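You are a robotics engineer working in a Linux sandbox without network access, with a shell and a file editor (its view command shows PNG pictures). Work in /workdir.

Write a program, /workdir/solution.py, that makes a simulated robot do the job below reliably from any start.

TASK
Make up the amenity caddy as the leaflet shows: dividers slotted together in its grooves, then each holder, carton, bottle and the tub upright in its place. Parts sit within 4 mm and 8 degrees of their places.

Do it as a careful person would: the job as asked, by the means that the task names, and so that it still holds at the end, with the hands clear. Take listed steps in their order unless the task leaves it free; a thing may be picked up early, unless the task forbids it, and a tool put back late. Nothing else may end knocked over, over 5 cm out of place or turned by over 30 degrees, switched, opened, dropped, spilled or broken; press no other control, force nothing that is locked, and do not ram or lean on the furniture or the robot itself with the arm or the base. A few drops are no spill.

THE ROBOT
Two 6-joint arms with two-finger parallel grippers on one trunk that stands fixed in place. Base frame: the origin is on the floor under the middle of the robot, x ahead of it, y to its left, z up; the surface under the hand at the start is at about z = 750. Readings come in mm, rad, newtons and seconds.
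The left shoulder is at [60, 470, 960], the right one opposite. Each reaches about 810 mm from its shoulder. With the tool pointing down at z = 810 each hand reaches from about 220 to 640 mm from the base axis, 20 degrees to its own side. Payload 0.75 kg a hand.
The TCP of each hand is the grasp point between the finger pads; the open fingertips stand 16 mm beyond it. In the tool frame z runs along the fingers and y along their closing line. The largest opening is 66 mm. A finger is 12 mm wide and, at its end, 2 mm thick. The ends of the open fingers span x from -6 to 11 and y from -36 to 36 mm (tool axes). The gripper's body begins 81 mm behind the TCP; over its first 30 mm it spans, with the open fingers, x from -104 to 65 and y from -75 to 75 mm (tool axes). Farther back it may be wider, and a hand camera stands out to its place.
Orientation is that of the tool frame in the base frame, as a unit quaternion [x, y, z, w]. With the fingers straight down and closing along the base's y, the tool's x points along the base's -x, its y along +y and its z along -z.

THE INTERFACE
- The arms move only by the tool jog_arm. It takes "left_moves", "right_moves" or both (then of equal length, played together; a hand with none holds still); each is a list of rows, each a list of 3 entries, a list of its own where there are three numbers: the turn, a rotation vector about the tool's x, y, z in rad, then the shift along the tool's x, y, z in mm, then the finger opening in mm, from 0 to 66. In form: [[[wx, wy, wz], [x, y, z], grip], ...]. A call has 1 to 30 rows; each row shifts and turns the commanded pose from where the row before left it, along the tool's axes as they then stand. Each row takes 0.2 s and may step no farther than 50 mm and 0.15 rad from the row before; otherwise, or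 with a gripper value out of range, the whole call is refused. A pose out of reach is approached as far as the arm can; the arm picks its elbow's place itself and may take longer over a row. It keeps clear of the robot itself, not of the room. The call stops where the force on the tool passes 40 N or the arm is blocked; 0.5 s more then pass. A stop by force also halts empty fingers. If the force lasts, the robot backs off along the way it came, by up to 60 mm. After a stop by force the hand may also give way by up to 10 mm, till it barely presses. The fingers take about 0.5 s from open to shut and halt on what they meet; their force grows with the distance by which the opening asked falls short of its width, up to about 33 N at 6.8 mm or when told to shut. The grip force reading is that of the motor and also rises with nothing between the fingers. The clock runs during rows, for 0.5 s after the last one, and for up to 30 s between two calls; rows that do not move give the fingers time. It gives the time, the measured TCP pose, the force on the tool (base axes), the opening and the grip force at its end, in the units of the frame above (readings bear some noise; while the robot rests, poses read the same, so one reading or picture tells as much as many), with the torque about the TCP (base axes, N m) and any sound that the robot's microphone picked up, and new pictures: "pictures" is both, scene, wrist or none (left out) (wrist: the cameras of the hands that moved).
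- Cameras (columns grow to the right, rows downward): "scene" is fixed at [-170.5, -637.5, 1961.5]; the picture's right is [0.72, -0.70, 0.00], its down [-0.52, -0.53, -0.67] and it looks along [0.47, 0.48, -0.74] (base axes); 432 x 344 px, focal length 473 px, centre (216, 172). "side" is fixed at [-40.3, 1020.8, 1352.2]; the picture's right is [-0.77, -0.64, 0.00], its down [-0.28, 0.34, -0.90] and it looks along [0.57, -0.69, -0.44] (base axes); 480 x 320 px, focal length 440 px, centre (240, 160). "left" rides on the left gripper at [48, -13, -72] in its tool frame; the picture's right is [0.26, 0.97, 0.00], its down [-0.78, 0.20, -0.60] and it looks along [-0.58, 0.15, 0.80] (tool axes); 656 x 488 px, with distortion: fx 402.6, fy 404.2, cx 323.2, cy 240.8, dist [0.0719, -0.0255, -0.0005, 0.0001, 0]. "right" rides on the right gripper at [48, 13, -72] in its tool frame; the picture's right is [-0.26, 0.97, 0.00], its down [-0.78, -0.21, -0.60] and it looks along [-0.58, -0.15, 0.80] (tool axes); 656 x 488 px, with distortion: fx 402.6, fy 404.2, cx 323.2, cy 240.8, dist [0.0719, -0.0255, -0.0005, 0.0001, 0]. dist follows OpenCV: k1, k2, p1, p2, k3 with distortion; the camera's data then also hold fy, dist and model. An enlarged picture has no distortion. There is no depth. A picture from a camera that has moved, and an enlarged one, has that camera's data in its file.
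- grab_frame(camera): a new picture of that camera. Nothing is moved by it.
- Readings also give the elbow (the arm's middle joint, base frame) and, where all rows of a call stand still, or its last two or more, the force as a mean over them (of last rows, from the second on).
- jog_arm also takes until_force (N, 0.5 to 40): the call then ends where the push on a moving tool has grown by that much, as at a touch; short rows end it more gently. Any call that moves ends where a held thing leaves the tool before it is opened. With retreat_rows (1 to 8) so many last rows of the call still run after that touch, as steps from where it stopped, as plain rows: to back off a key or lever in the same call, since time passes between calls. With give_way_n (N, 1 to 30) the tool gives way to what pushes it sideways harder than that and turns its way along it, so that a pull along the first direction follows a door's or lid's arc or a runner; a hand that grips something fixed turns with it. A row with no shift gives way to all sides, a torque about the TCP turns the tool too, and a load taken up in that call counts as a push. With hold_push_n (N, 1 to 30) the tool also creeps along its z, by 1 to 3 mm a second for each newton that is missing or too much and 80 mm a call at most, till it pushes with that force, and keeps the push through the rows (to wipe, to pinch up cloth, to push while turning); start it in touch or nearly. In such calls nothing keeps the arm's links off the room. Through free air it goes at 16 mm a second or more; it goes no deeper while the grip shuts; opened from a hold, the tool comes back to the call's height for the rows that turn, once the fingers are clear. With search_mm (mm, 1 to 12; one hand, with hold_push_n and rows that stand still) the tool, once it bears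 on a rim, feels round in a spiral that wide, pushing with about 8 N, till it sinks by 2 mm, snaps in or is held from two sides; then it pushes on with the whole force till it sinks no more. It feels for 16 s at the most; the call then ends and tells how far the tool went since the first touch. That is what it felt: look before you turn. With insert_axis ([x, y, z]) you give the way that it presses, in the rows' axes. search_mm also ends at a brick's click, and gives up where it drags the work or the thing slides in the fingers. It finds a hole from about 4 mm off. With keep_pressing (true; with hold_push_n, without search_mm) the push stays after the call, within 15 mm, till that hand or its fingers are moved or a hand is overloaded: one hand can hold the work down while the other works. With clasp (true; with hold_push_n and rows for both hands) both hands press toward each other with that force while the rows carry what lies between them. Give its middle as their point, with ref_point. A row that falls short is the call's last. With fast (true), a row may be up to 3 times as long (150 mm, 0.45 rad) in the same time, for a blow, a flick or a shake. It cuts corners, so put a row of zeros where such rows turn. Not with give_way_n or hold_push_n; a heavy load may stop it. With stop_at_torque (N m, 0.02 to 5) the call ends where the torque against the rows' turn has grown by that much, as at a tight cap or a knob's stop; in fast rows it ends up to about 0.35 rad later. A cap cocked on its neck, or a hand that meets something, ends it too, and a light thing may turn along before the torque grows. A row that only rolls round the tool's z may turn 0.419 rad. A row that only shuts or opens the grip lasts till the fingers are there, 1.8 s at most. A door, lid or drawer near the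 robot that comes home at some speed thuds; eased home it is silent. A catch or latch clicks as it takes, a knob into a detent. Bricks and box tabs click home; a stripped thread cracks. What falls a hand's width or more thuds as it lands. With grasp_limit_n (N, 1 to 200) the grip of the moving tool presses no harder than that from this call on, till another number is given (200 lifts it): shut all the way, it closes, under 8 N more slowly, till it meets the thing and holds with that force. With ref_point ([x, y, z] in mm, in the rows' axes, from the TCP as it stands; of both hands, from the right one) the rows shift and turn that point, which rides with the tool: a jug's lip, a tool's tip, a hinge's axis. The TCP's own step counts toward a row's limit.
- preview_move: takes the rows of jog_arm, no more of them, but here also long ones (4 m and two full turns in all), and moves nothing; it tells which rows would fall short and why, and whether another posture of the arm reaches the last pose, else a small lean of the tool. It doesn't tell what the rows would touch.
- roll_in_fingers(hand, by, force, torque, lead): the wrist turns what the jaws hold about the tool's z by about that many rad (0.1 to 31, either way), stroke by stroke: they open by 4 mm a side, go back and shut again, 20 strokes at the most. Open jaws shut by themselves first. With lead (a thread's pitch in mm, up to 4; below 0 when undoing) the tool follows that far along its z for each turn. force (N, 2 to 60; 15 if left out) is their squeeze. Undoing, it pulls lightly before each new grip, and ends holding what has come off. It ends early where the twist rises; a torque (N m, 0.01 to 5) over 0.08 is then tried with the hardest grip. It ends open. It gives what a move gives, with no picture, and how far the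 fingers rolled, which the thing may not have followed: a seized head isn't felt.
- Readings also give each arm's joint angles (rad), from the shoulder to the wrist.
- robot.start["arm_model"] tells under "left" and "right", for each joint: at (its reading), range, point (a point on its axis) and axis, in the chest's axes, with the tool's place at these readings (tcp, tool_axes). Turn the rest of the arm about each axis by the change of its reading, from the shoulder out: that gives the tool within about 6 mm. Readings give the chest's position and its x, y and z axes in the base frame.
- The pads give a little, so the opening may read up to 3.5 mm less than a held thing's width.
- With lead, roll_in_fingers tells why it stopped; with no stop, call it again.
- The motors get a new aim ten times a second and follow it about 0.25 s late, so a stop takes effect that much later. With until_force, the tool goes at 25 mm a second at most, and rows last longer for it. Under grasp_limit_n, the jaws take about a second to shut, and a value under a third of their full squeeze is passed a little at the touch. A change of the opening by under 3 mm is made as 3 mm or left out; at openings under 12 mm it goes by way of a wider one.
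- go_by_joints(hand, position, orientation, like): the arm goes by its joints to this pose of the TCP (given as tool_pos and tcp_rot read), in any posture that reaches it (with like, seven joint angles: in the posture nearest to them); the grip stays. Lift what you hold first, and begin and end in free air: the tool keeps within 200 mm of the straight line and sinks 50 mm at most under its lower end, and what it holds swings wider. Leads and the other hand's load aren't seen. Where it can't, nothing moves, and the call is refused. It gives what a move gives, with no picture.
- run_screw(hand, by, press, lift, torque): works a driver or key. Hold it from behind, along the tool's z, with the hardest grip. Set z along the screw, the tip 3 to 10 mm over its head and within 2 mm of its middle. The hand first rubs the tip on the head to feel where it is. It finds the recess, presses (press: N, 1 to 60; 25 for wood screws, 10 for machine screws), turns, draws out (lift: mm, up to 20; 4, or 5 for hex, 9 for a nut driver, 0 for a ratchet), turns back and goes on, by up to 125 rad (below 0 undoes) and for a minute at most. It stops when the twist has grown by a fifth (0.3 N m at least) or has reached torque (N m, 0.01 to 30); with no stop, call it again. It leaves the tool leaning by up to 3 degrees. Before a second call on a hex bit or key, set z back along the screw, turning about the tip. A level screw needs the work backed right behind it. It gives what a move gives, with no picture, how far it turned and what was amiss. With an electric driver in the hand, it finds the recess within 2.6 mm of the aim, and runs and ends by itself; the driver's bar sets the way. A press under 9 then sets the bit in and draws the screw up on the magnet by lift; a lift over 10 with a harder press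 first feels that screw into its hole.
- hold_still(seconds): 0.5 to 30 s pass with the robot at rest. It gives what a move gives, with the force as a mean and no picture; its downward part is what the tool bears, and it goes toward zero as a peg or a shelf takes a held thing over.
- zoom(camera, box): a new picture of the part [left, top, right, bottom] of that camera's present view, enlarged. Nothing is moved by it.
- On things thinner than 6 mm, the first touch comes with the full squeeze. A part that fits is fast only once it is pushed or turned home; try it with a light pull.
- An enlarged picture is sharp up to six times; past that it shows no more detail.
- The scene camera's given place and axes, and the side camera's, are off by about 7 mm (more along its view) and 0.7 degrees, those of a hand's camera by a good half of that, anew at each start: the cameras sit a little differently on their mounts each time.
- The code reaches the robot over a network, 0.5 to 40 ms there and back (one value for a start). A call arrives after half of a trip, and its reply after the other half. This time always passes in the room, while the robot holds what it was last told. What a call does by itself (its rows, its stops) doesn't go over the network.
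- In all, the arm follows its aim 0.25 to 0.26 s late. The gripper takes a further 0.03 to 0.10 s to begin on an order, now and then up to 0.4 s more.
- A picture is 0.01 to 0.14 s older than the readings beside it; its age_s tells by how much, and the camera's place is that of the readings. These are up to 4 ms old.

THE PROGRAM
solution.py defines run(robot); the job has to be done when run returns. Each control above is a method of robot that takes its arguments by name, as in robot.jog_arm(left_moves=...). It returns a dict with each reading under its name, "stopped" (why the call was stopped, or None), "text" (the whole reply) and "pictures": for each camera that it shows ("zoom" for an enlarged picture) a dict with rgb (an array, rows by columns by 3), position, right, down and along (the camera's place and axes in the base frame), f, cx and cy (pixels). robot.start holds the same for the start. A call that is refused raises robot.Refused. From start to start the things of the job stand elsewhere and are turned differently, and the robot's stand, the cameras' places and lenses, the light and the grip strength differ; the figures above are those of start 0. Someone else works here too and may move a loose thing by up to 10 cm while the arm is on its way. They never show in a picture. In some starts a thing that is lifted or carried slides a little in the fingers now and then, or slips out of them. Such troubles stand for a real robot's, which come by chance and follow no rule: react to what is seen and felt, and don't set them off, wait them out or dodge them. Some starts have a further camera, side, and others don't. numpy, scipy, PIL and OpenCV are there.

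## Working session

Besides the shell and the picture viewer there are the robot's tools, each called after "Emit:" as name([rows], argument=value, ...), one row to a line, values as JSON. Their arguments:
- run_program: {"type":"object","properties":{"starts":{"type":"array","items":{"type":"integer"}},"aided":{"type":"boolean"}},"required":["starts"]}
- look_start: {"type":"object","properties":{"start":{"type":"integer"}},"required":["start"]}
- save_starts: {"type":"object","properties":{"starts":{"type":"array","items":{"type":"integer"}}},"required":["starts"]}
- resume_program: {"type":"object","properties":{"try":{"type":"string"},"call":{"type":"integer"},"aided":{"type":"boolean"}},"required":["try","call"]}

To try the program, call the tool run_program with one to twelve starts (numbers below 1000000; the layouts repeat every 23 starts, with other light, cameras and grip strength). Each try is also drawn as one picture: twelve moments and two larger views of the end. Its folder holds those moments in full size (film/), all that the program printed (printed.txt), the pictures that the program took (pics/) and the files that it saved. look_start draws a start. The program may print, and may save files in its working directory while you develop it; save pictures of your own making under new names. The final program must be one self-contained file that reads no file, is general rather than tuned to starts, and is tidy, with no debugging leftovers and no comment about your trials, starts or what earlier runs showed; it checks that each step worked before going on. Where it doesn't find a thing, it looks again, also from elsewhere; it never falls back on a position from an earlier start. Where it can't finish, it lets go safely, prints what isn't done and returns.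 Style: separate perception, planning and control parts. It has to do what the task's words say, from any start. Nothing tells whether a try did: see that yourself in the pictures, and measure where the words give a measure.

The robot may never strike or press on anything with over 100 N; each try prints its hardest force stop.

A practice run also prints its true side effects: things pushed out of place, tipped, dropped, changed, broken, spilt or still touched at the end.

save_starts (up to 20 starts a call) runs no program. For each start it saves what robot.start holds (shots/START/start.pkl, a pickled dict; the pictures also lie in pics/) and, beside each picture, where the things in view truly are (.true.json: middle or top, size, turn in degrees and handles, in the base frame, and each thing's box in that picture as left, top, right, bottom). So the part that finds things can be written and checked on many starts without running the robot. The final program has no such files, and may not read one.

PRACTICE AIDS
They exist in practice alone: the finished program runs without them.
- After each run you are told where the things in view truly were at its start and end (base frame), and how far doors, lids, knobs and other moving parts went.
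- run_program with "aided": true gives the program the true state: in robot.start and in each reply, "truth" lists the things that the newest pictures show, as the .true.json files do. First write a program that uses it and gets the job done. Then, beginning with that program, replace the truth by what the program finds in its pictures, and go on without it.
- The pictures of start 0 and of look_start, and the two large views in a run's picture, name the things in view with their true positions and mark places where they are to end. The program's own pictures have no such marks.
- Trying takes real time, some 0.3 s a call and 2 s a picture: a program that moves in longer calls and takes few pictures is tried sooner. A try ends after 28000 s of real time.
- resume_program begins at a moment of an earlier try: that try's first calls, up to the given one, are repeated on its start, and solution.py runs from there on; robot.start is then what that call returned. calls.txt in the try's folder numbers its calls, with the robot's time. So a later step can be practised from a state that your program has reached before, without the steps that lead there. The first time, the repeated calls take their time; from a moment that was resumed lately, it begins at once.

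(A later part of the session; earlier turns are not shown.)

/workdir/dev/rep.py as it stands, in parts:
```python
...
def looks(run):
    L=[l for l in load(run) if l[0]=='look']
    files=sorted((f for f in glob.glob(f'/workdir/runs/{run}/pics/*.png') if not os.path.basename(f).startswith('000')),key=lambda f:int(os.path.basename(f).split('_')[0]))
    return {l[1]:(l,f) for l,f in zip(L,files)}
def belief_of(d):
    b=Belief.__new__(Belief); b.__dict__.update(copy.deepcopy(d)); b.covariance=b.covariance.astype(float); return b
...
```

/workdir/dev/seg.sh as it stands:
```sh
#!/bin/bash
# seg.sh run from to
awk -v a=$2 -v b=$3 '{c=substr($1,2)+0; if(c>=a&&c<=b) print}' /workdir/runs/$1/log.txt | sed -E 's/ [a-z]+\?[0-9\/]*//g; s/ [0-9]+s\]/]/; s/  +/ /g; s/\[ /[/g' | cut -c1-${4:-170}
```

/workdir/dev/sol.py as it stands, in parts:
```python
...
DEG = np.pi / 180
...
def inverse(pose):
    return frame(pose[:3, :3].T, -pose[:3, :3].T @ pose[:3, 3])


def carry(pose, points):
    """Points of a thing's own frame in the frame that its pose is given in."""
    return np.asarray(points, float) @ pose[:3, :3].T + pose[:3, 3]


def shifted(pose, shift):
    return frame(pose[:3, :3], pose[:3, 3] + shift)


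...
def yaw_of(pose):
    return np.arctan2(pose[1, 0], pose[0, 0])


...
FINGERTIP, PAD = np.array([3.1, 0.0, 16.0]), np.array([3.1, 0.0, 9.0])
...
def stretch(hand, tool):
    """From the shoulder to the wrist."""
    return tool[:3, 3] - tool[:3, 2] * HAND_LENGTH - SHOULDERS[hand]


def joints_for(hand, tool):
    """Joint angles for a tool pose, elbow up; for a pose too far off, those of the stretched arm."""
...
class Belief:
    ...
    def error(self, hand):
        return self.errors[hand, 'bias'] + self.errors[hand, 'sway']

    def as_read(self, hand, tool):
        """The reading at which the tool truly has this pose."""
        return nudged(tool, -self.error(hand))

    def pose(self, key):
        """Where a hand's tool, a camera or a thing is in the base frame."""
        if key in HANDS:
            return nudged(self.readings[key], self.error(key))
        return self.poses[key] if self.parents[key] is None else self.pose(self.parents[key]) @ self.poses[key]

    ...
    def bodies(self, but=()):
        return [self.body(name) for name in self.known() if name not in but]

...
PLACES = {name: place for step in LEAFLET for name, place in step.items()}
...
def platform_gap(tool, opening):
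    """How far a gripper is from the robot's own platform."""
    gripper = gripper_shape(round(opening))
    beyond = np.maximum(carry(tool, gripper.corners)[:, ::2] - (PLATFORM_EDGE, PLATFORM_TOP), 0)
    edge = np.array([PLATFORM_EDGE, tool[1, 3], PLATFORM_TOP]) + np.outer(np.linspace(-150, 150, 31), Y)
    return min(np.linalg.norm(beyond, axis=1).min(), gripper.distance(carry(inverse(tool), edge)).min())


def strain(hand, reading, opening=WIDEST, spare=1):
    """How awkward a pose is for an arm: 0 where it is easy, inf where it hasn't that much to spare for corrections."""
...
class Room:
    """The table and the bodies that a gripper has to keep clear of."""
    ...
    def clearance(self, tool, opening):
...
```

```bash
cd /workdir && python3 dev/sum.py 024 | cut -c1-260; grep -n "## install" runs/024_start145/log.txt; awk '/## install second short/{f=1} f' runs/024_start145/log.txt | cut -c1-210 | head -150
```

```text
134 surv@0i7 draw@16h2i2 lodi@50 fishdi@91 seshdi@133 fiho@174e2 seho@213 tub@247 soap@283!ent shca@320 deki@351 shamp@382 condi@417 shge@452 lotio@484i4 push@526 767s
135 surv@0i6 draw@14h2i2 lodi@45 fishdi@84 seshdi@122s1 fiho@170 seho@203 tub@237 soap@268 shca@299 deki@328 shamp@363 condi@397 shge@430 lotio@463i4 push@507 739s
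136 surv@0i6 draw@14h2i2 lodi@47 fishdi@89 seshdi@126s2 fiho@176 seho@210 tub@244 soap@277 shca@307h2i1 deki@343 shamp@375 condi@408 shge@441 lotio@475i4 push@521 778s
137 surv@0i6 draw@14i1 lodi@33s2 fishdi@82 seshdi@124e6 fiho@191 seho@223 tub@256 soap@290 shca@324 deki@357 shamp@390 condi@423 shge@455ST lotio@490i4 push@534 753s
138 surv@0i6 draw@14i1 lodi@31 fishdi@72 seshdi@115s2 fiho@161e2 seho@199 tub@234 soap@267 shca@298 deki@329 shamp@362 condi@391 shge@423 lotio@455i4 push@499 683s
139 surv@0i6 draw@14h3i3<los lodi@53s1 fishdi@98e2s1 seshdi@147e2s5 fiho@219 seho@253 tub@287 soap@322 shca@354h2i1s1 deki@394 shamp@429 condi@460 shge@494s1 lotio@535i4 push@582 873s
140 surv@0i6 draw@14i1 lodi@33s2 fishdi@83e3 seshdi@136s2 fiho@184 seho@220 tub@254 soap@289 shca@319 deki@351 shamp@385 condi@416 shge@449 lotio@483i4 push@527 754s
141 surv@0i8 draw@18i1 lodi@36s1 fishdi@81 seshdi@124 fiho@165 seho@199 tub@233 soap@265 shca@296 deki@329 shamp@362 condi@394 shge@426 lotio@458i4 push@502 703s
142 surv@0i7<los draw@16h2i2 lodi@50 fishdi@91e2 seshdi@135e3 fiho@185h2i1 seho@232 tub@265 soap@297 shca@325 deki@354 shamp@386 condi@417 shge@448 lotio@481i4 push@525 784s
143 surv@0i9 draw@20h3i3<los lodi@55e2 fishdi@99 seshdi@140s2 fiho@189 seho@223 tub@257 soap@290 shca@320h2i1 deki@357 shamp@390 condi@425 shge@456 lotio@489i4 push@534 784s
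144 surv@0i6 draw@14i1 lodi@30e5 fishdi@93e2 seshdi@138s4 fiho@197 seho@229 tub@260 soap@294 shca@324 deki@355 shamp@388 condi@420 shge@453 lotio@488i4 push@531 763s
145 surv@0i8 draw@18h2i2 lodi@52 fishdi@91e4 seshdi@147h2i25!app<put<los 382s
87:[52 89s] ## install long divider
141:[91 132s] ## install first short divider
215:[147 198s] ## install second short divider
[147 198s] ## install second short divider
[147 198s] ## fetch second short divider
[147 198s] ## take_hold second short divider
[148 203s]  mv l [395.1 273.4 853. ] miss [ 0.2 -1.5  5.1] [-0.8 -0.6  0. ] F [-0.2 -0.6  0.1] 
[149 203s] look l seshdi+92/82~7 caddy+77/167 totr+94/131~4 lodi+95/32 fishdi+96/21 deki+65/15 shca+95/71 soap+90/56 shamp+83/35 condi+83/53 lotio+83/34
[150 205s]  mv l [395.7 259.7 813.4] miss [-1.  -1.7  1.9] [-0.7  0.1  0.1] F [-6.1  2.8  2.7] 
[151 205s] look l seshdi+83/114 caddy? totr+95/51 lodi? fishdi? tub+76/59 deki+93/14~2 shca+93/53 soap+95/53 shamp? condi? lotio?
[152 206s]  mv l [395.8 260.1 811.4] miss [-1.2 -0.9  0.2] [-0.5 -0.   0.1] F [-5.7  3.5  2.6] 
[153 207s]  mv l [395.8 260.1 811.4] miss [-0.4 -0.3 -0.3] [-0.1  0.1  0.2] F [-5.9  2.6  1.9] 
[154 208s]  mv l [395.9 260.1 789.4] miss [-2.  -1.  -0.4] [-0.3  0.4  0.3] F [-0.6 -0.3  3.3] C
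[155 209s]  mv l [395.9 260.1 789.4] miss [ 2.4 -1.1  3.9] [-0.4 -0.6  0.1] F [ 0.9 -1.  -6. ] 
[156 210s]  mv l [395.9 260.1 789.4] miss [-1.  -0.3 -0.2] [-0.   0.3  0.1] F [1.1 0.2 2.9] 
[157 211s]  grip l 0 -> 2.9 33.1
[158 213s]  mv l [394.3 259.5 813.5] miss [-0.1 -0.6  1.5] [-0.3  0.1  0.1] F [ 0.3 -0.2 -6.1] 
[158 213s] ## approach
[158 213s] ## plan
[159 218s]  mv r [ 345.4 -186.2  905.8] miss [-0.9  1.4  2.6] [0.4 0.  0. ] F [-0.1  0.6 -0.5] 
[160 223s]  mv l [312.4 -58.4 861.4] miss [ 1.3  0.1 -3. ] [ 0.3 -0.5  0.3] F [-4.7 15.3  0.8] 
[161 223s] look r caddy+75/212~4 seshdi+79/51~19 fitr? lodi+83/71~5 fishdi?99/14 fiho? seho?
[162 223s] look l caddy+83/176~9 seshdi+68/78~5 fishdi+92/41 soap? condi?
[162 223s]   rel seshdi caddy+seshdi [20.2 -6.6 73.7] tilt [1.3 4.3] yaw 2.36 sd [1.44, 0.58, 1.32] h 69.8..77.6
[162 223s] ## plan
[162 223s] #FAILED approach
[162 223s] ## put_down left
[163 230s]  mv r [ 330. -330.  980.] miss [-1.2  0.3  1.7] [ 0.6 -0.1 -0.1] F [-0.5  0.5 -1.6] 
[164 235s]  mv l [331.7 226.5 805.3] miss [ 0.4 -0.7  3.6] [-0.5 -0.4  0.3] F [ 0.5 -0.3  3.2] 
[165 238s]  mv l [331.7 226.5 776.3] miss [ 1.1 -2.6  9.1] [-1.2 -0.3  0.1] F [-9.8  9.9 25.5] C
[167 240s]  grip l 21.28345469628266 -> 20.9 0.0
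[168 242s]  mv l [332.9 223.6 841.7] miss [ 1.1 -0.1  1.9] [-0.3 -0.1  0.1] F [ 0.7 -0.5 -6.2] 
[168 242s] ## fetch second short divider
[168 242s] ## take_hold second short divider
[169 245s]  mv l [330.  252.2 849.2] miss [ 0.2  0.8 -1.1] [-0.1 -0.1  0.1] F [-0.1  1.6 -1.1] 
[170 245s] look l seshdi!24/110
[170 245s] #FAILED take_hold
[171 247s]  mv l [324.7 258.1 897.7] miss [ 0.4  0.2 -1. ] [-0.3 -0.3  0.2] F [ 0.7  0.  -4.7] 
[171 247s] ## inspect [330. 240.] 410
[172 252s]  mv l [ 159.9  198.4 1052.5] miss [0.1 0.3 1.1] [ 0.1 -0.9  0.1] F [-1.   1.3 -1.9] 
[173 252s] look l caddy+77/183 fitr+100/179~12 lodi+96/59 fishdi+96/37 seshdi!30/75 fiho+96/133 seho+90/66
[173 252s] ## lose second short divider
[173 252s] search seshdi True [318.3 244.5 750.9] -88 t90 [21.5 -9.3  0.   1.6]
[173 252s] ## study second short divider
[173 252s] ## inspect [318.3 244.5] 300 ['left']
[174 259s]  mv l [291.3 352.9 962.6] miss [-0.6  0.3  0.4] [-0.2  0.1 -0.2] F [-0.3 -0.9 -1.5] 
[175 259s] look l caddy+84/352~13 fitr+100/81 lodi+99/92 fishdi+98/51 seshdi+96/80 condi+98/22
[175 259s] ## inspect [318.3 244.3] 300 ['left']
[177 267s]  mv l [252.6 153.9 962.6] miss [ 0.1  0.1 -0.6] [ 0.5 -0.4  0. ] F [ 0.4  0.8 -0.2] 
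[178 267s] look l fitr+98/151~9 seshdi+93/80 fiho+95/129 seho+95/119
[178 267s] ## inspect [318.1 244.1] 300 ['left']
[179 270s]  mv l [207.1 255.8 962.6] miss [ 0.7 -1.3  2.4] [-0.4 -0.6  0.3] F [ 2.5 -2.5  1.1] 
[180 270s] look l fitr+100/166~6 fishdi? seshdi+88/78 fiho+95/89 seho?
[180 270s] ## inspect [318.2 244.3] 410
[181 275s]  mv l [ 191.7  257.3 1077.9] miss [-0.3 -0.2 -1.3] [ 0.2 -0.6  0.2] F [-1.   1.5 -4.5] 
[182 275s] look l caddy+73/204 fitr+97/192~6 lodi? fishdi? seshdi+98/72 fiho+97/97 seho? soap? condi? lotio?
[182 275s] ## study second short divider
[182 275s] ## inspect [318.3 244.3] 300 ['left']
[183 279s]  mv l [291.3 352.7 962.6] miss [-0.1  0.8  1.8] [-0.3  0.1  0. ] F [ 1.1 -0.5  1.2] 
[184 279s] look l caddy+83/352~13 fitr+100/87 lodi+99/93 fishdi+99/49 seshdi+96/80 condi+99/30
[184 279s] ## inspect [318.2 244.1] 300 ['left']
[186 287s]  mv l [252.5 153.7 962.6] miss [ 0.2 -0.5 -0.5] [ 0.5 -0.4 -0.1] F [ 2.6 -2.4  0.9] 
[187 287s] look l fitr+98/155~8 seshdi+94/79 fiho+97/129 seho+94/119
[187 287s] ## inspect [318.1 244.1] 300 ['left']
[188 291s]  mv l [207.  255.8 962.6] miss [ 0.7 -1.8  2.6] [-0.2 -0.5  0.1] F [ 1.6 -4.1  0.7] 
[189 291s] look l fitr+100/167~6 fishdi? seshdi+91/78 fiho+97/87 seho?
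[189 291s] ## inspect [318.5 244.2] 410
[190 296s]  mv l [ 209.4  309.4 1077.9] miss [-0.5  0.7  0.5] [-0.2 -0.5 -0. ] F [-1.1  0.1 -3.7] 
[191 296s] look l caddy+85/191~10 fitr+98/206 lodi+100/30 fishdi+97/27~2 seshdi+98/76 fiho? seho+100/75 shca+94/66
[191 296s] ## study second short divider
[191 296s] ## inspect [318.1 243.9] 300 ['left']
[192 299s]  mv l [291.1 352.3 962.6] miss [ 0.4 -0.8  2. ] [-0.2 -0.3  0.1] F [ 2.5 -1.5  3. ] 
[193 299s] look l caddy+82/352~13 fitr+100/90 lodi+99/89 fishdi+96/51 seshdi+99/80 condi+99/28
[193 299s] ## inspect [318.1 243.9] 300 ['left']
[195 307s]  mv l [252.4 153.6 962.6] miss [ 0.9 -0.8 -1.3] [ 0.4 -0.6  0.1] F [ 0.9 -2.4  0.6] 
[196 307s] look l fitr+97/158~8 seshdi+94/79 fiho+96/129 seho+93/119
[196 307s] ## inspect [318. 244.] 300 ['left']
[197 311s]  mv l [206.9 255.7 962.6] miss [ 1.2 -1.1  2.9] [-0.3 -0.6 -0.1] F [ 1.1 -4.8  1.3] 
[198 311s] look l fitr+100/164~5 fishdi? seshdi+92/77 fiho+95/83 seho?
[198 311s] ## inspect [318.4 244.2] 410
[199 316s]  mv l [ 148.3  202.6 1052.5] miss [-0.1  0.6  0. ] [ 0.1 -0.6  0.2] F [-0.1  2.1 -4.6] 
[200 316s] look l caddy+73/177 fitr+100/171~5 lodi+98/58 fishdi+99/43 seshdi+88/78 fiho+97/132 seho+91/89
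[200 316s] ## study second short divider
[200 316s] ## inspect [317.7 244.4] 300 ['left']
[201 321s]  mv l [290.7 352.8 962.6] miss [-0.  -0.2  0.2] [-0.3  0.1  0. ] F [ 0.2  0.  -1. ] 
[202 321s] look l caddy+83/352~12 fitr+100/81 lodi+100/90 fishdi+97/50 seshdi+96/80 condi+97/23
[202 321s] ## inspect [318.  244.2] 300 ['left']
[204 329s]  mv l [252.3 153.9 962.6] miss [ 0.3  0.3 -0.4] [ 0.5 -0.5 -0.1] F [-0.4  0.7 -0.4] 
[205 329s] look l fitr+98/156~8 seshdi+95/79 fiho+95/129 seho+93/119
[205 329s] ## inspect [318.  244.2] 300 ['left']
[206 333s]  mv l [206.9 255.9 962.6] miss [ 1.1 -1.9  2.6] [-0.3 -0.6  0.1] F [ 0.9 -3.8  0.9] 
[207 333s] look l fitr+99/166~5 fishdi? seshdi+92/77 fiho+96/87 seho?
[207 333s] ## inspect [317.9 244.3] 410
[208 338s]  mv l [ 191.4  257.4 1077.9] miss [ 0.6  0.1 -0.3] [ 0.1 -0.7  0.2] F [-2.3  3.6 -4.8] 
[209 338s] look l caddy+72/209 fitr+97/191~6 lodi? fishdi? seshdi+97/72 fiho+92/96 seho? soap? condi? lotio?
[209 338s] ## study second short divider
[209 338s] ## inspect [318.1 244.3] 300 ['left']
[210 342s]  mv l [291.2 352.7 962.6] miss [ 0.3 -0.   1. ] [-0.3 -0.   0. ] F [ 0.5 -0.8 -0.1] 
[211 342s] look l caddy+83/351~12 fitr+100/88 lodi+98/91 fishdi+98/47 seshdi+95/80 condi+99/28
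[211 342s] ## inspect [318.  244.2] 300 ['left']
[213 350s]  mv l [252.3 153.8 962.6] miss [ 1.1 -1.5 -1.3] [ 0.5 -0.5 -0. ] F [ 1.3 -4.5 -0.1] 
[214 350s] look l fitr+96/164~7 seshdi+94/79 fiho+95/129 seho+94/119
[214 350s] ## inspect [318.  244.1] 300 ['left']
[215 354s]  mv l [206.9 255.9 962.6] miss [ 1.4 -2.2  2.5] [-0.3 -0.7 -0.1] F [ 2.2 -5.1  2.1] 
[216 354s] look l fitr+100/164~5 fishdi? seshdi+91/78 fiho+96/83 seho?
[216 354s] ## inspect [318.1 244.3] 410
[217 359s]  mv l [ 208.9  309.6 1077.9] miss [ 0.1  0.8 -0.1] [-0.2 -0.6  0.1] F [-0.6  1.3 -4.5] 
[218 359s] look l caddy+86/191~10 fitr+99/206 lodi+100/30 fishdi+99/26 seshdi+97/76 fiho? seho+99/78 shca+94/68
[218 359s] ## study second short divider
[218 359s] ## inspect [318.1 244. ] 300 ['left']
[219 362s]  mv l [291.2 352.4 962.6] miss [ 1.2 -1.   1.5] [-0.2 -0.2 -0.1] F [-0.4 -1.5 -0.5] 
[220 362s] look l caddy+82/351~12 fitr+100/90 lodi+99/89 fishdi+98/47 seshdi+99/80 condi+99/27
[220 362s] ## inspect [318.1 244. ] 300 ['left']
[222 370s]  mv l [252.5 153.7 962.6] miss [ 0.5 -1.2 -1. ] [ 0.5 -0.3  0. ] F [ 0.2 -0.3 -1.4] 
[223 370s] look l fitr+97/162~7 seshdi+93/79 fiho+95/129 seho+93/119
[223 370s] ## inspect [318.1 244. ] 300 ['left']
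[224 374s]  mv l [207.  255.7 962.6] miss [ 1.2 -2.   2. ] [-0.1 -0.7  0.1] F [ 2.3 -3.3  0. ] 
[225 374s] look l fitr+100/165~5 fishdi? seshdi+92/77 fiho+99/85 seho?
[225 374s] ## inspect [318.9 244.2] 410
[226 378s]  mv l [ 148.8  202.6 1052.5] miss [-0.2  0.1 -0.8] [ 0.5 -0.8 -0.1] F [ 0.7  2.1 -4. ] 
[227 378s] look l caddy+75/174 fitr+100/175~5 lodi+99/67 fishdi+98/41 seshdi+91/84 fiho+99/132 seho+92/86
[227 378s] ## let_go
[228 382s]  mv l [330. 330. 980.] miss [-0.7 -0.7  0.5] [-0.1 -0.1  0. ] F [-1.1  0.  -2.2] 
```

View /workdir/runs/024_start145/film.png

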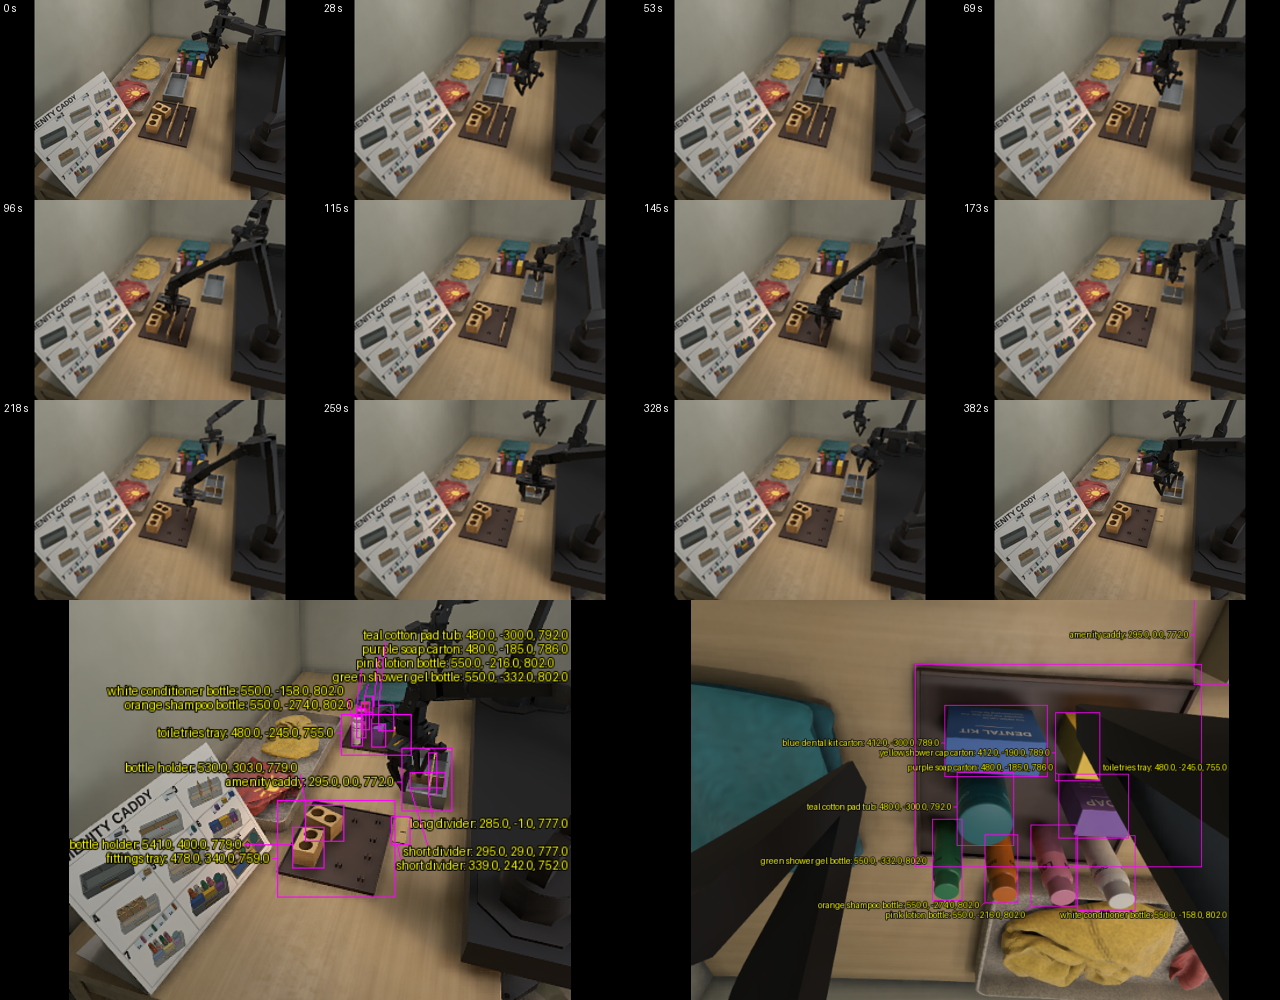

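```bash
cd /workdir && cat dev/rep.py | head -60; OMP_NUM_THREADS=1 python3 dev/rep.py 024_start145 149 151 161 162
```

```text
# replay helpers: looks(run) -> list of (call,hand,pre,post,gains); view(run,look)
import sys; sys.path.insert(0,'/workdir/dev')
from dbg import *
import os,copy
def load(run): return pickle.load(open(f'/workdir/runs/{run}/log.pkl','rb'))
def looks(run):
    L=[l for l in load(run) if l[0]=='look']
    files=sorted((f for f in glob.glob(f'/workdir/runs/{run}/pics/*.png') if not os.path.basename(f).startswith('000')),key=lambda f:int(os.path.basename(f).split('_')[0]))
    return {l[1]:(l,f) for l,f in zip(L,files)}
def belief_of(d):
    b=Belief.__new__(Belief); b.__dict__.update(copy.deepcopy(d)); b.covariance=b.covariance.astype(float); return b
def view_of(item,post=True):
    l,f=item; j=json.load(open(f[:-4]+'.json')); j['rgb']=cv2.imread(f)[...,::-1]
    if 'dist' not in j: j['dist']=[0.0719,-0.0255,-0.0005,0.0001,0]
    v=View(j,l[5]); b=belief_of(l[4 if post else 3]); 
    if not post: b.readings=dict(l[4]['readings'])
    v.pose=b.pose((l[2],'camera')); return v,b,l[2]
if __name__=='__main__':
    # rep.py run call [call...]  -> tmp/a.jpg with overlays ; call may be N or N:x0,y0,x1,y1 ; suffix r = raw
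    ims=[]; run=None
    for a in sys.argv[1:]:
        if '_' in a: run=a; LL=looks(run); continue
        c,_,box=a.partition(':'); raw=c.endswith('r'); c=int(c.rstrip('r'))
        v,b,h=view_of(LL[c]); sc=1
        if box: box=list(map(int,box.split(','))); sc=656/(box[2]-box[0])
        im=overlay(v,[] if raw else b.bodies()+[b.veil(x) for x in HANDS],scale=sc)
        if box: im=im[int(box[1]*sc):int(box[1]*sc)+488,int(box[0]*sc):int(box[0]*sc)+656]; im=cv2.copyMakeBorder(im,0,488-im.shape[0],0,656-im.shape[1],cv2.BORDER_CONSTANT)
        im=np.ascontiguousarray(im); cv2.putText(im,f'{run[4:]} {c} {h}',(5,20),0,.6,(255,255,255),2); ims.append(im)
    cv2.imwrite('/workdir/tmp/a.jpg',mont(ims,2 if len(ims)<5 else 3),[1,88])
```

View /workdir/tmp/a.jpg

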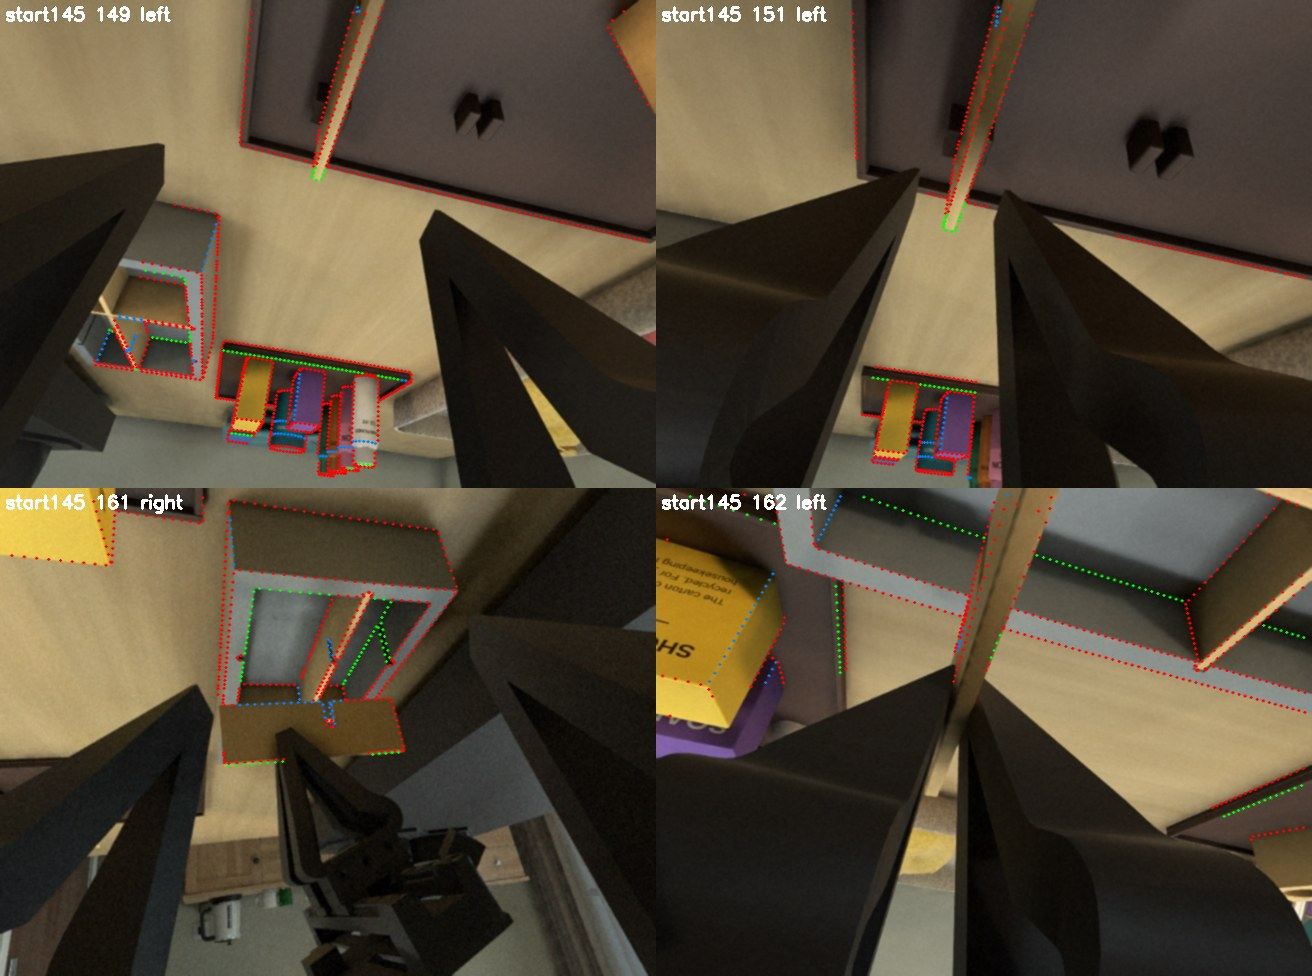

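```bash
cd /workdir && cat > tmp/q1.py <<'E'
import sys; sys.path.insert(0,'/workdir/dev')
from rep import *
np.set_printoptions(precision=2,suppress=True,linewidth=200)
LL=looks('024_start145'); name='second short divider'
for c,k in ((161,3),(161,4),(162,4)):
    b=belief_of(LL[c][0][k]); hold=inverse(b.poses[name])
    print(c,k,'tips in part',carry(hold,FINGERTIP),'tool z',hold[:3,2],'tool y',hold[:3,1],'caddy',b.pose('caddy')[:3,3],yaw_of(b.pose('caddy'))/DEG,'err',b.error('left')[:3]/DEG,b.error('left')[3:])
    room=Room(b.bodies(but=[name])); par,seat=PLACES[name]
    tool=shifted(b.pose(par)@seat,3*Z)@hold
    for z in (0,80):
        r=b.as_read('left',shifted(tool,Z*z))
        print('   strain',strain('left',r),strain('left',r,spare=0),'span',np.linalg.norm(stretch('left',r)),joints_for('left',r),'gap',platform_gap(r,66),platform_gap(r,4),'clear',room.clearance(tool,4))
E
OMP_NUM_THREADS=1 python3 tmp/q1.py
```

```text
161 3 tips in part [18.33  0.   17.78] tool z [ 0.34  0.   -0.94] tool y [0. 1. 0.] caddy [295.38  -0.22 750.21] -88.91971694671108 err [ 2.66 -1.57 -2.96] [-9.37  3.   -3.95]
   strain 1.618024388823632 1.618024388823632 span 564.5205556603795 [-1.21  0.95  0.94  0.32  1.13 -1.41] gap 62.02389377559098 62.02389377559098 clear 8.844823331085221
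   strain 2.4185950956293842 2.4185950956293842 span 574.4314154890905 [-1.21  0.86  0.85  0.3   1.31 -1.35] gap 85.2885459058254 85.2885459058254 clear 8.844823331085221
161 4 tips in part [ 8.94  0.73 14.86] tool z [ 0.33  0.   -0.95] tool y [0.03 1.   0.01] caddy [295.8    0.32 750.23] -89.0534134969516 err [ 2.57 -1.62 -2.94] [-8.76  1.98 -4.61]
   strain 1.3165206215373293 1.3165206215373293 span 560.1589063768329 [-1.22  0.93  0.98  0.31  1.12 -1.38] gap 56.50536560888014 56.50536560888014 clear -0.5500177911511486
   strain 2.0408962875067918 2.0408962875067918 span 570.0009795123638 [-1.22  0.84  0.89  0.29  1.3  -1.32] gap 79.24113389561859 79.24113389561859 clear -0.5500177911511486
162 4 tips in part [ 9.71  0.63 12.91] tool z [ 0.44 -0.04 -0.9 ] tool y [ 0.01  1.   -0.03] caddy [295.6    0.53 750.24] -89.08691294328 err [ 1.85 -2.94 -1.7 ] [ 1.61 -2.01 -0.22]
   strain 0.3348413524782431 0.3348413524782431 span 540.2529172413716 [-1.27  0.88  1.14  0.45  1.   -1.54] gap 34.865072299598296 34.865072299598296 clear -3.9102876026925646
   strain 0.6583797704618674 0.6583797704618674 span 548.399211587926 [-1.27  0.76  1.08  0.41  1.16 -1.45] gap 64.35977602671949 64.35977602671949 clear -3.9102876026925646
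```

```bash
cd /workdir && grep -n -B6 -A10 STOPPED runs/024_start137/log.txt | cut -c1-220; echo ------; dev/seg.sh 024_start137 136 178 170 | grep -v "look\|##" ; echo -----; dev/seg.sh 024_start144 42 76 170 | grep -v "look\|##"
```

```text
646-[460 602s]  mv r [ 545.  -336.7  872.4] miss [-0.   2.8 -0. ] [ 0.7  0.3 -0. ] F [1.8 0.  4.2] 
647-[461 603s]  mv r [ 545.  -336.7  872.4] miss [-1.5  0.6  2. ] [ 0.5 -0.  -0.2] F [11.9  3.3 -1.6] 
648-[462 604s]  mv r [ 545.  -336.7  872.4] miss [-0.6  0.8  0.7] [ 0.3  0.3 -0.2] F [-11.2  -1.5   0.4] 
649-[463 606s]  mv r [ 545.  -336.6  834.4] miss [-1.1  2.  -0.8] [0.3 0.1 0.1] F [1.6 0.6 4.1] C
650-[464 607s]  mv r [ 545.  -336.6  834.4] miss [0.3 1.1 0.3] [ 0.2 -0.   0.2] F [-7.2 -1.5 -0.8] 
651-[465 608s]  grip r 0 -> 29.6 19.6
652:[466 611s] STOPPED stopped in row 5 (right hand): the held thing left the tool; the commanded pose is now the measured one
653-[466 611s] TEXT stopped in row 5 (right hand): the held thing left the tool; the commanded pose is now the measured one
654-[467 612s]  mv r [ 546.3 -335.9  860.4] miss [-0.3 -0.6 -2.8] [ 0.1  0.1 -0.4] F [ 1.8  0.8 -0.3] 
655-[467 612s] ## approach
656-[467 612s] ## plan
657-[468 615s]  mv l [175.3 132.6 952.8] miss [1.8 1.6 6.6] [-0.5 -0.4 -0.3] F [ 0.2 -1.2 -1.1] 
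658-[469 620s]  mv r [334.   34.7 965.4] miss [ 0.  -1.9 -3.7] [-1.1 -0.5 -0.2] F [ -7.6 -12.6  -4.6] 
659-[470 620s] look l caddy+78/257~2 seho+98/55 shge?50/43 totr+95/71 lodi? fishdi? seshdi? fiho+64/29 tub+89/35 deki+97/55 shca+96/50 soap?85/9 shamp+90/34 condi+90/39
660-[471 620s] look r caddy?72/12 seho? shgeW80/80~25 fitr+94/33~11 shamp+80/39
661-[471 620s]   rel shge caddy+seho+shge [-12.1  13.2  94. ] tilt [1.9 3.4] yaw 0.00 sd [0.62, 1.17, 1.22] h 92.9..95.0
662-[472 624s]  mv r [329.4  27.2 914.6] miss [ 1.7  0.8 -0.6] [ 0.2 -0.4  0.2] F [1.3 1.9 2.8] 
------
[136] mv l [328.3 -26. 853.7] miss [2.8 1.1 -1.5] [0.5 -0.8 0.1] F [-4.5 13.3 0.1] 
[138] rel seshdi caddy+seshdi [2.9 -0.2 58.9] tilt [0.3 -1.5] yaw 0.49 sd [0.59, 0.36, 0.69] h 57.6..60.2
[139] mv l [330.7 -24.4 832.2] miss [-0.8 -1. -2. ] [-0. -0.2 -0. ] F [0.2 -1.9 2.5] 
[141] rel seshdi caddy+seshdi [-0.5 -0.2 37.1] tilt [-0.2 -0. ] yaw -0.24 sd [0.23, 0.15, 0.24] h 37.1..37.2
[142] stir l 1.2 miss [-0. -0.1 4.1] F [5.7 -11.2 -2.1]
[144] rel seshdi caddy+seshdi [-0.2 -0.1 32.1] tilt [0.3 0. ] yaw -0.02 sd [0.21, 0.14, 0.21] h 32.1..32.2
[145] mv l [330.6 -24.8 830.4] miss [-1.6 -0.2 -0.3] [-0. 0.2 -0.5] F [1.3 -0.9 -4.5] 
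[146] mv l [331. -24.6 829.9] miss [0.1 1. -1. ] [0.2 0. -0.2] F [0.5 -3.2 1.7] 
[147] mv l [331. -24.6 829.9] miss [0. -3.5 4.3] [-0.4 -0.1 -0. ] F [-2.8 7.9 -1.7] 
[148] stir l 1.5 miss [1.6 -2. 5.6] F [4.2 -9. -0.9]
[150] rel seshdi caddy+seshdi [2.4 -2.9 33.5] tilt [-0.6 -0.9] yaw -0.09 sd [0.21, 0.14, 0.21] h 32.7..34.3
[151] mv l [332.6 -26.8 831.4] miss [-0.6 1.5 -3.2] [0.3 -0. 0.2] F [0. 1.7 -5.4] 
[152] mv l [331. -24.4 829.8] miss [-0.5 -0.6 -0.7] [-0.2 0. -0. ] F [0.1 -1.2 -4.2] 
[153] stir l 1.8 miss [-0.1 -0.8 4.7] F [3. -9.1 1.8]
[155] rel seshdi caddy+seshdi [0.5 -0.8 32.5] tilt [-0.3 -0.4] yaw -0.24 sd [0.26, 0.14, 0.22] h 32.1..32.9
[156] mv l [331. -25.2 830.9] miss [-1.3 0.2 -0.2] [0.2 0.3 -0.3] F [3.6 -6.3 -4.4] 
[157] mv l [331. -24.6 829.9] miss [0.1 -0.4 0.7] [-0.2 -0.2 0.1] F [-4.8 10.2 -0.2] 
[158] stir l 2.1 miss [0.7 -1.1 5.5] F [5.9 -12.3 1. ]
[160] rel seshdi caddy+seshdi [1. -1.8 33.6] tilt [-0.9 0. ] yaw -0.08 sd [0.21, 0.14, 0.2] h 33.6..33.7
[161] mv l [331.6 -25.6 830.3] miss [0.2 0.1 -0.4] [0.2 -0.1 0.2] F [-0.7 1. -4. ] 
[162] mv l [330.9 -24.6 829.8] miss [1.7 0.4 1.8] [0.1 -0.3 -0.3] F [-3.9 10.3 1.2] 
[163] mv l [330.9 -24.6 829.8] miss [0.3 -0.5 2. ] [0.1 -0.2 -0.4] F [-4.7 11.9 0. ] 
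[164] stir l 2.4 miss [1.8 -2.4 5.8] F [5.7 -12.6 -0.7]
[166] rel seshdi caddy+seshdi [2.5 -2.6 33.4] tilt [-0.6 -0.9] yaw -0.34 sd [0.21, 0.14, 0.2] h 32.5..34.2
[167] mv l [332.6 -26.9 831.4] miss [0.6 -1.8 0.2] [-0.1 0.1 -0.1] F [3.5 -7. -2.9] 
[168] mv l [330.9 -24.7 829.8] miss [2.5 -0.5 -0.2] [-0.4 0.1 0. ] F [5.1 -12.9 -3.3] 
[169] mv l [330.9 -24.7 829.8] miss [1.6 0.3 -1.2] [-0.1 0.1 -0. ] F [6.1 -11.4 -3.9] 
[170] stir l 2.4 miss [-0.8 1.3 0.5] F [4. -6.8 -3.8]
[172] rel seshdi caddy+seshdi [-0.3 1. 28.2] tilt [0.1 0.2] yaw -0.19 sd [0.21, 0.13, 0.22] h 28.1..28.4
[173] mv l [330.7 -24.6 814.5] miss [-0.2 -0.2 1.6] [0.1 -0.3 -0.2] F [-3.1 9. 3.6] C
[174] mv l [330.7 -24.6 814.5] miss [0.1 -0.2 1.4] [0.1 -0.3 -0.2] F [-1.9 4.6 3.8] C
[177] rel seshdi caddy+seshdi [0.5 0.1 22.6] tilt [0.3 -0.5] yaw -0.37 sd [0.23, 0.13, 0.21] h 22.1..23.0
[178] mv l [330.9 -24.6 807.8] miss [-0.7 1. 0.8] [0.1 -0.1 -0. ] F [-0.4 -0.5 2.4] C
-----
[42] mv r [243.2 -147.6 939.2] miss [-0.3 -0.8 -1.6] [-0.6 0.2 -0.2] F [1.4 1.2 0.5] 
[43] mv l [304.2 23.9 861.7] miss [1.9 -0.1 1.7] [0.1 -0.8 -0.1] F [-5.4 11. -0.9] 
[45] rel lodi caddy+lodi [-2.5 1.1 68.8] tilt [0.6 1.8] yaw -0.63 sd [0.43, 0.42, 0.71] h 64.9..72.6
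[46] mv l [303.9 23.7 834.2] miss [1.1 0.5 1.2] [-0. -0.6 0. ] F [1.3 -2.1 2.6] 
[48] rel lodi caddy+lodi [-0.5 1.7 40.2] tilt [0.4 -0.3] yaw 0.22 sd [0.13, 0.23, 0.37] h 39.5..40.8
[49] mv l [303.7 23.6 831.8] miss [-0.2 1. -1.5] [0.1 -0.2 -0.1] F [-5.4 9.8 0.8] 
[50] mv l [303.7 23.6 831.8] miss [-0.2 0.4 -0.2] [0.5 -0.1 -0.1] F [-6.4 11.1 0. ] 
[51] stir l 1.2 miss [1.3 -1.3 2.8] F [4.8 -8.9 -0.9]
[53] rel lodi caddy+lodi [2.2 1.5 31.2] tilt [0.1 -1.8] yaw 0.80 sd [0.11, 0.24, 0.37] h 27.5..34.9
[54] mv l [305.2 22.3 835.8] miss [0. 0.1 -3.2] [0.2 0.1 -0. ] F [1.1 -2.1 -4.9] 
[55] mv l [303.6 23.3 831.5] miss [0.6 0.4 1.2] [-0.2 -0.1 -0. ] F [-4.9 8.8 1.4] 
[56] stir l 1.5 miss [0.7 -1.4 0.9] F [6.1 -11.2 -3.8]
[58] rel lodi caddy+lodi [2.8 0.4 28.3] tilt [0. -3.] yaw 0.31 sd [0.11, 0.24, 0.4] h 22.0..34.6
[59] mv l [304.2 22. 838.6] miss [0.1 -0.4 -0.3] [-0. 0.2 0. ] F [-0.3 0.2 -5.8] 
[60] mv l [303.7 22.8 831.6] miss [1.4 -0.3 -0.2] [0.2 -0.1 0.2] F [-5.2 12.3 0.7] 
[61] mv l [303.7 22.8 831.6] miss [0.8 -0.7 1. ] [0.1 -0.1 0. ] F [5.2 -11.5 -2.7] 
[62] stir l 1.8 miss [0.2 0.1 -0.5] F [7. -10.5 -3.4]
[64] rel lodi caddy+lodi [0.2 0. 27.5] tilt [0.1 -2. ] yaw 0.04 sd [0.11, 0.23, 0.45] h 23.3..31.6
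[65] mv l [303.8 23. 836.3] miss [0.2 -0.4 -0.5] [0.2 0.1 0.1] F [-1.2 -0.1 -5.2] 
[66] mv l [303.8 22. 831.5] miss [-0. 0. -0.3] [-0. 0. 0.2] F [-5.1 12.2 0.7] 
[67] stir l 2.1 miss [-0.3 -1.2 1.3] F [6. -13.3 -2.9]
[69] rel lodi caddy+lodi [2.8 -0.5 29.3] tilt [0.3 -3.2] yaw -0.22 sd [0.11, 0.21, 0.43] h 22.5..36.1
[70] mv l [303.5 20.9 838.7] miss [-0.2 0.3 1. ] [0. -0. 0.2] F [-0.6 0.9 -5.3] 
[71] mv l [304.1 21.8 831.1] miss [-0.5 -0.2 -0.1] [0.2 -0. -0.1] F [-5.5 13.3 0.5] 
[72] stir l 2.4 miss [0.2 -0.9 0.2] F [6.4 -12.1 -3.6]
[74] rel lodi caddy+lodi [0.8 0. 27.9] tilt [-0.1 0.2] yaw -0.12 sd [0.11, 0.21, 0.44] h 27.5..28.3
[75] mv l [304.1 21.7 815.8] miss [-0.1 -0.5 0.7] [0.2 -0.1 0.3] F [-0.7 -0.8 2.9] C
```

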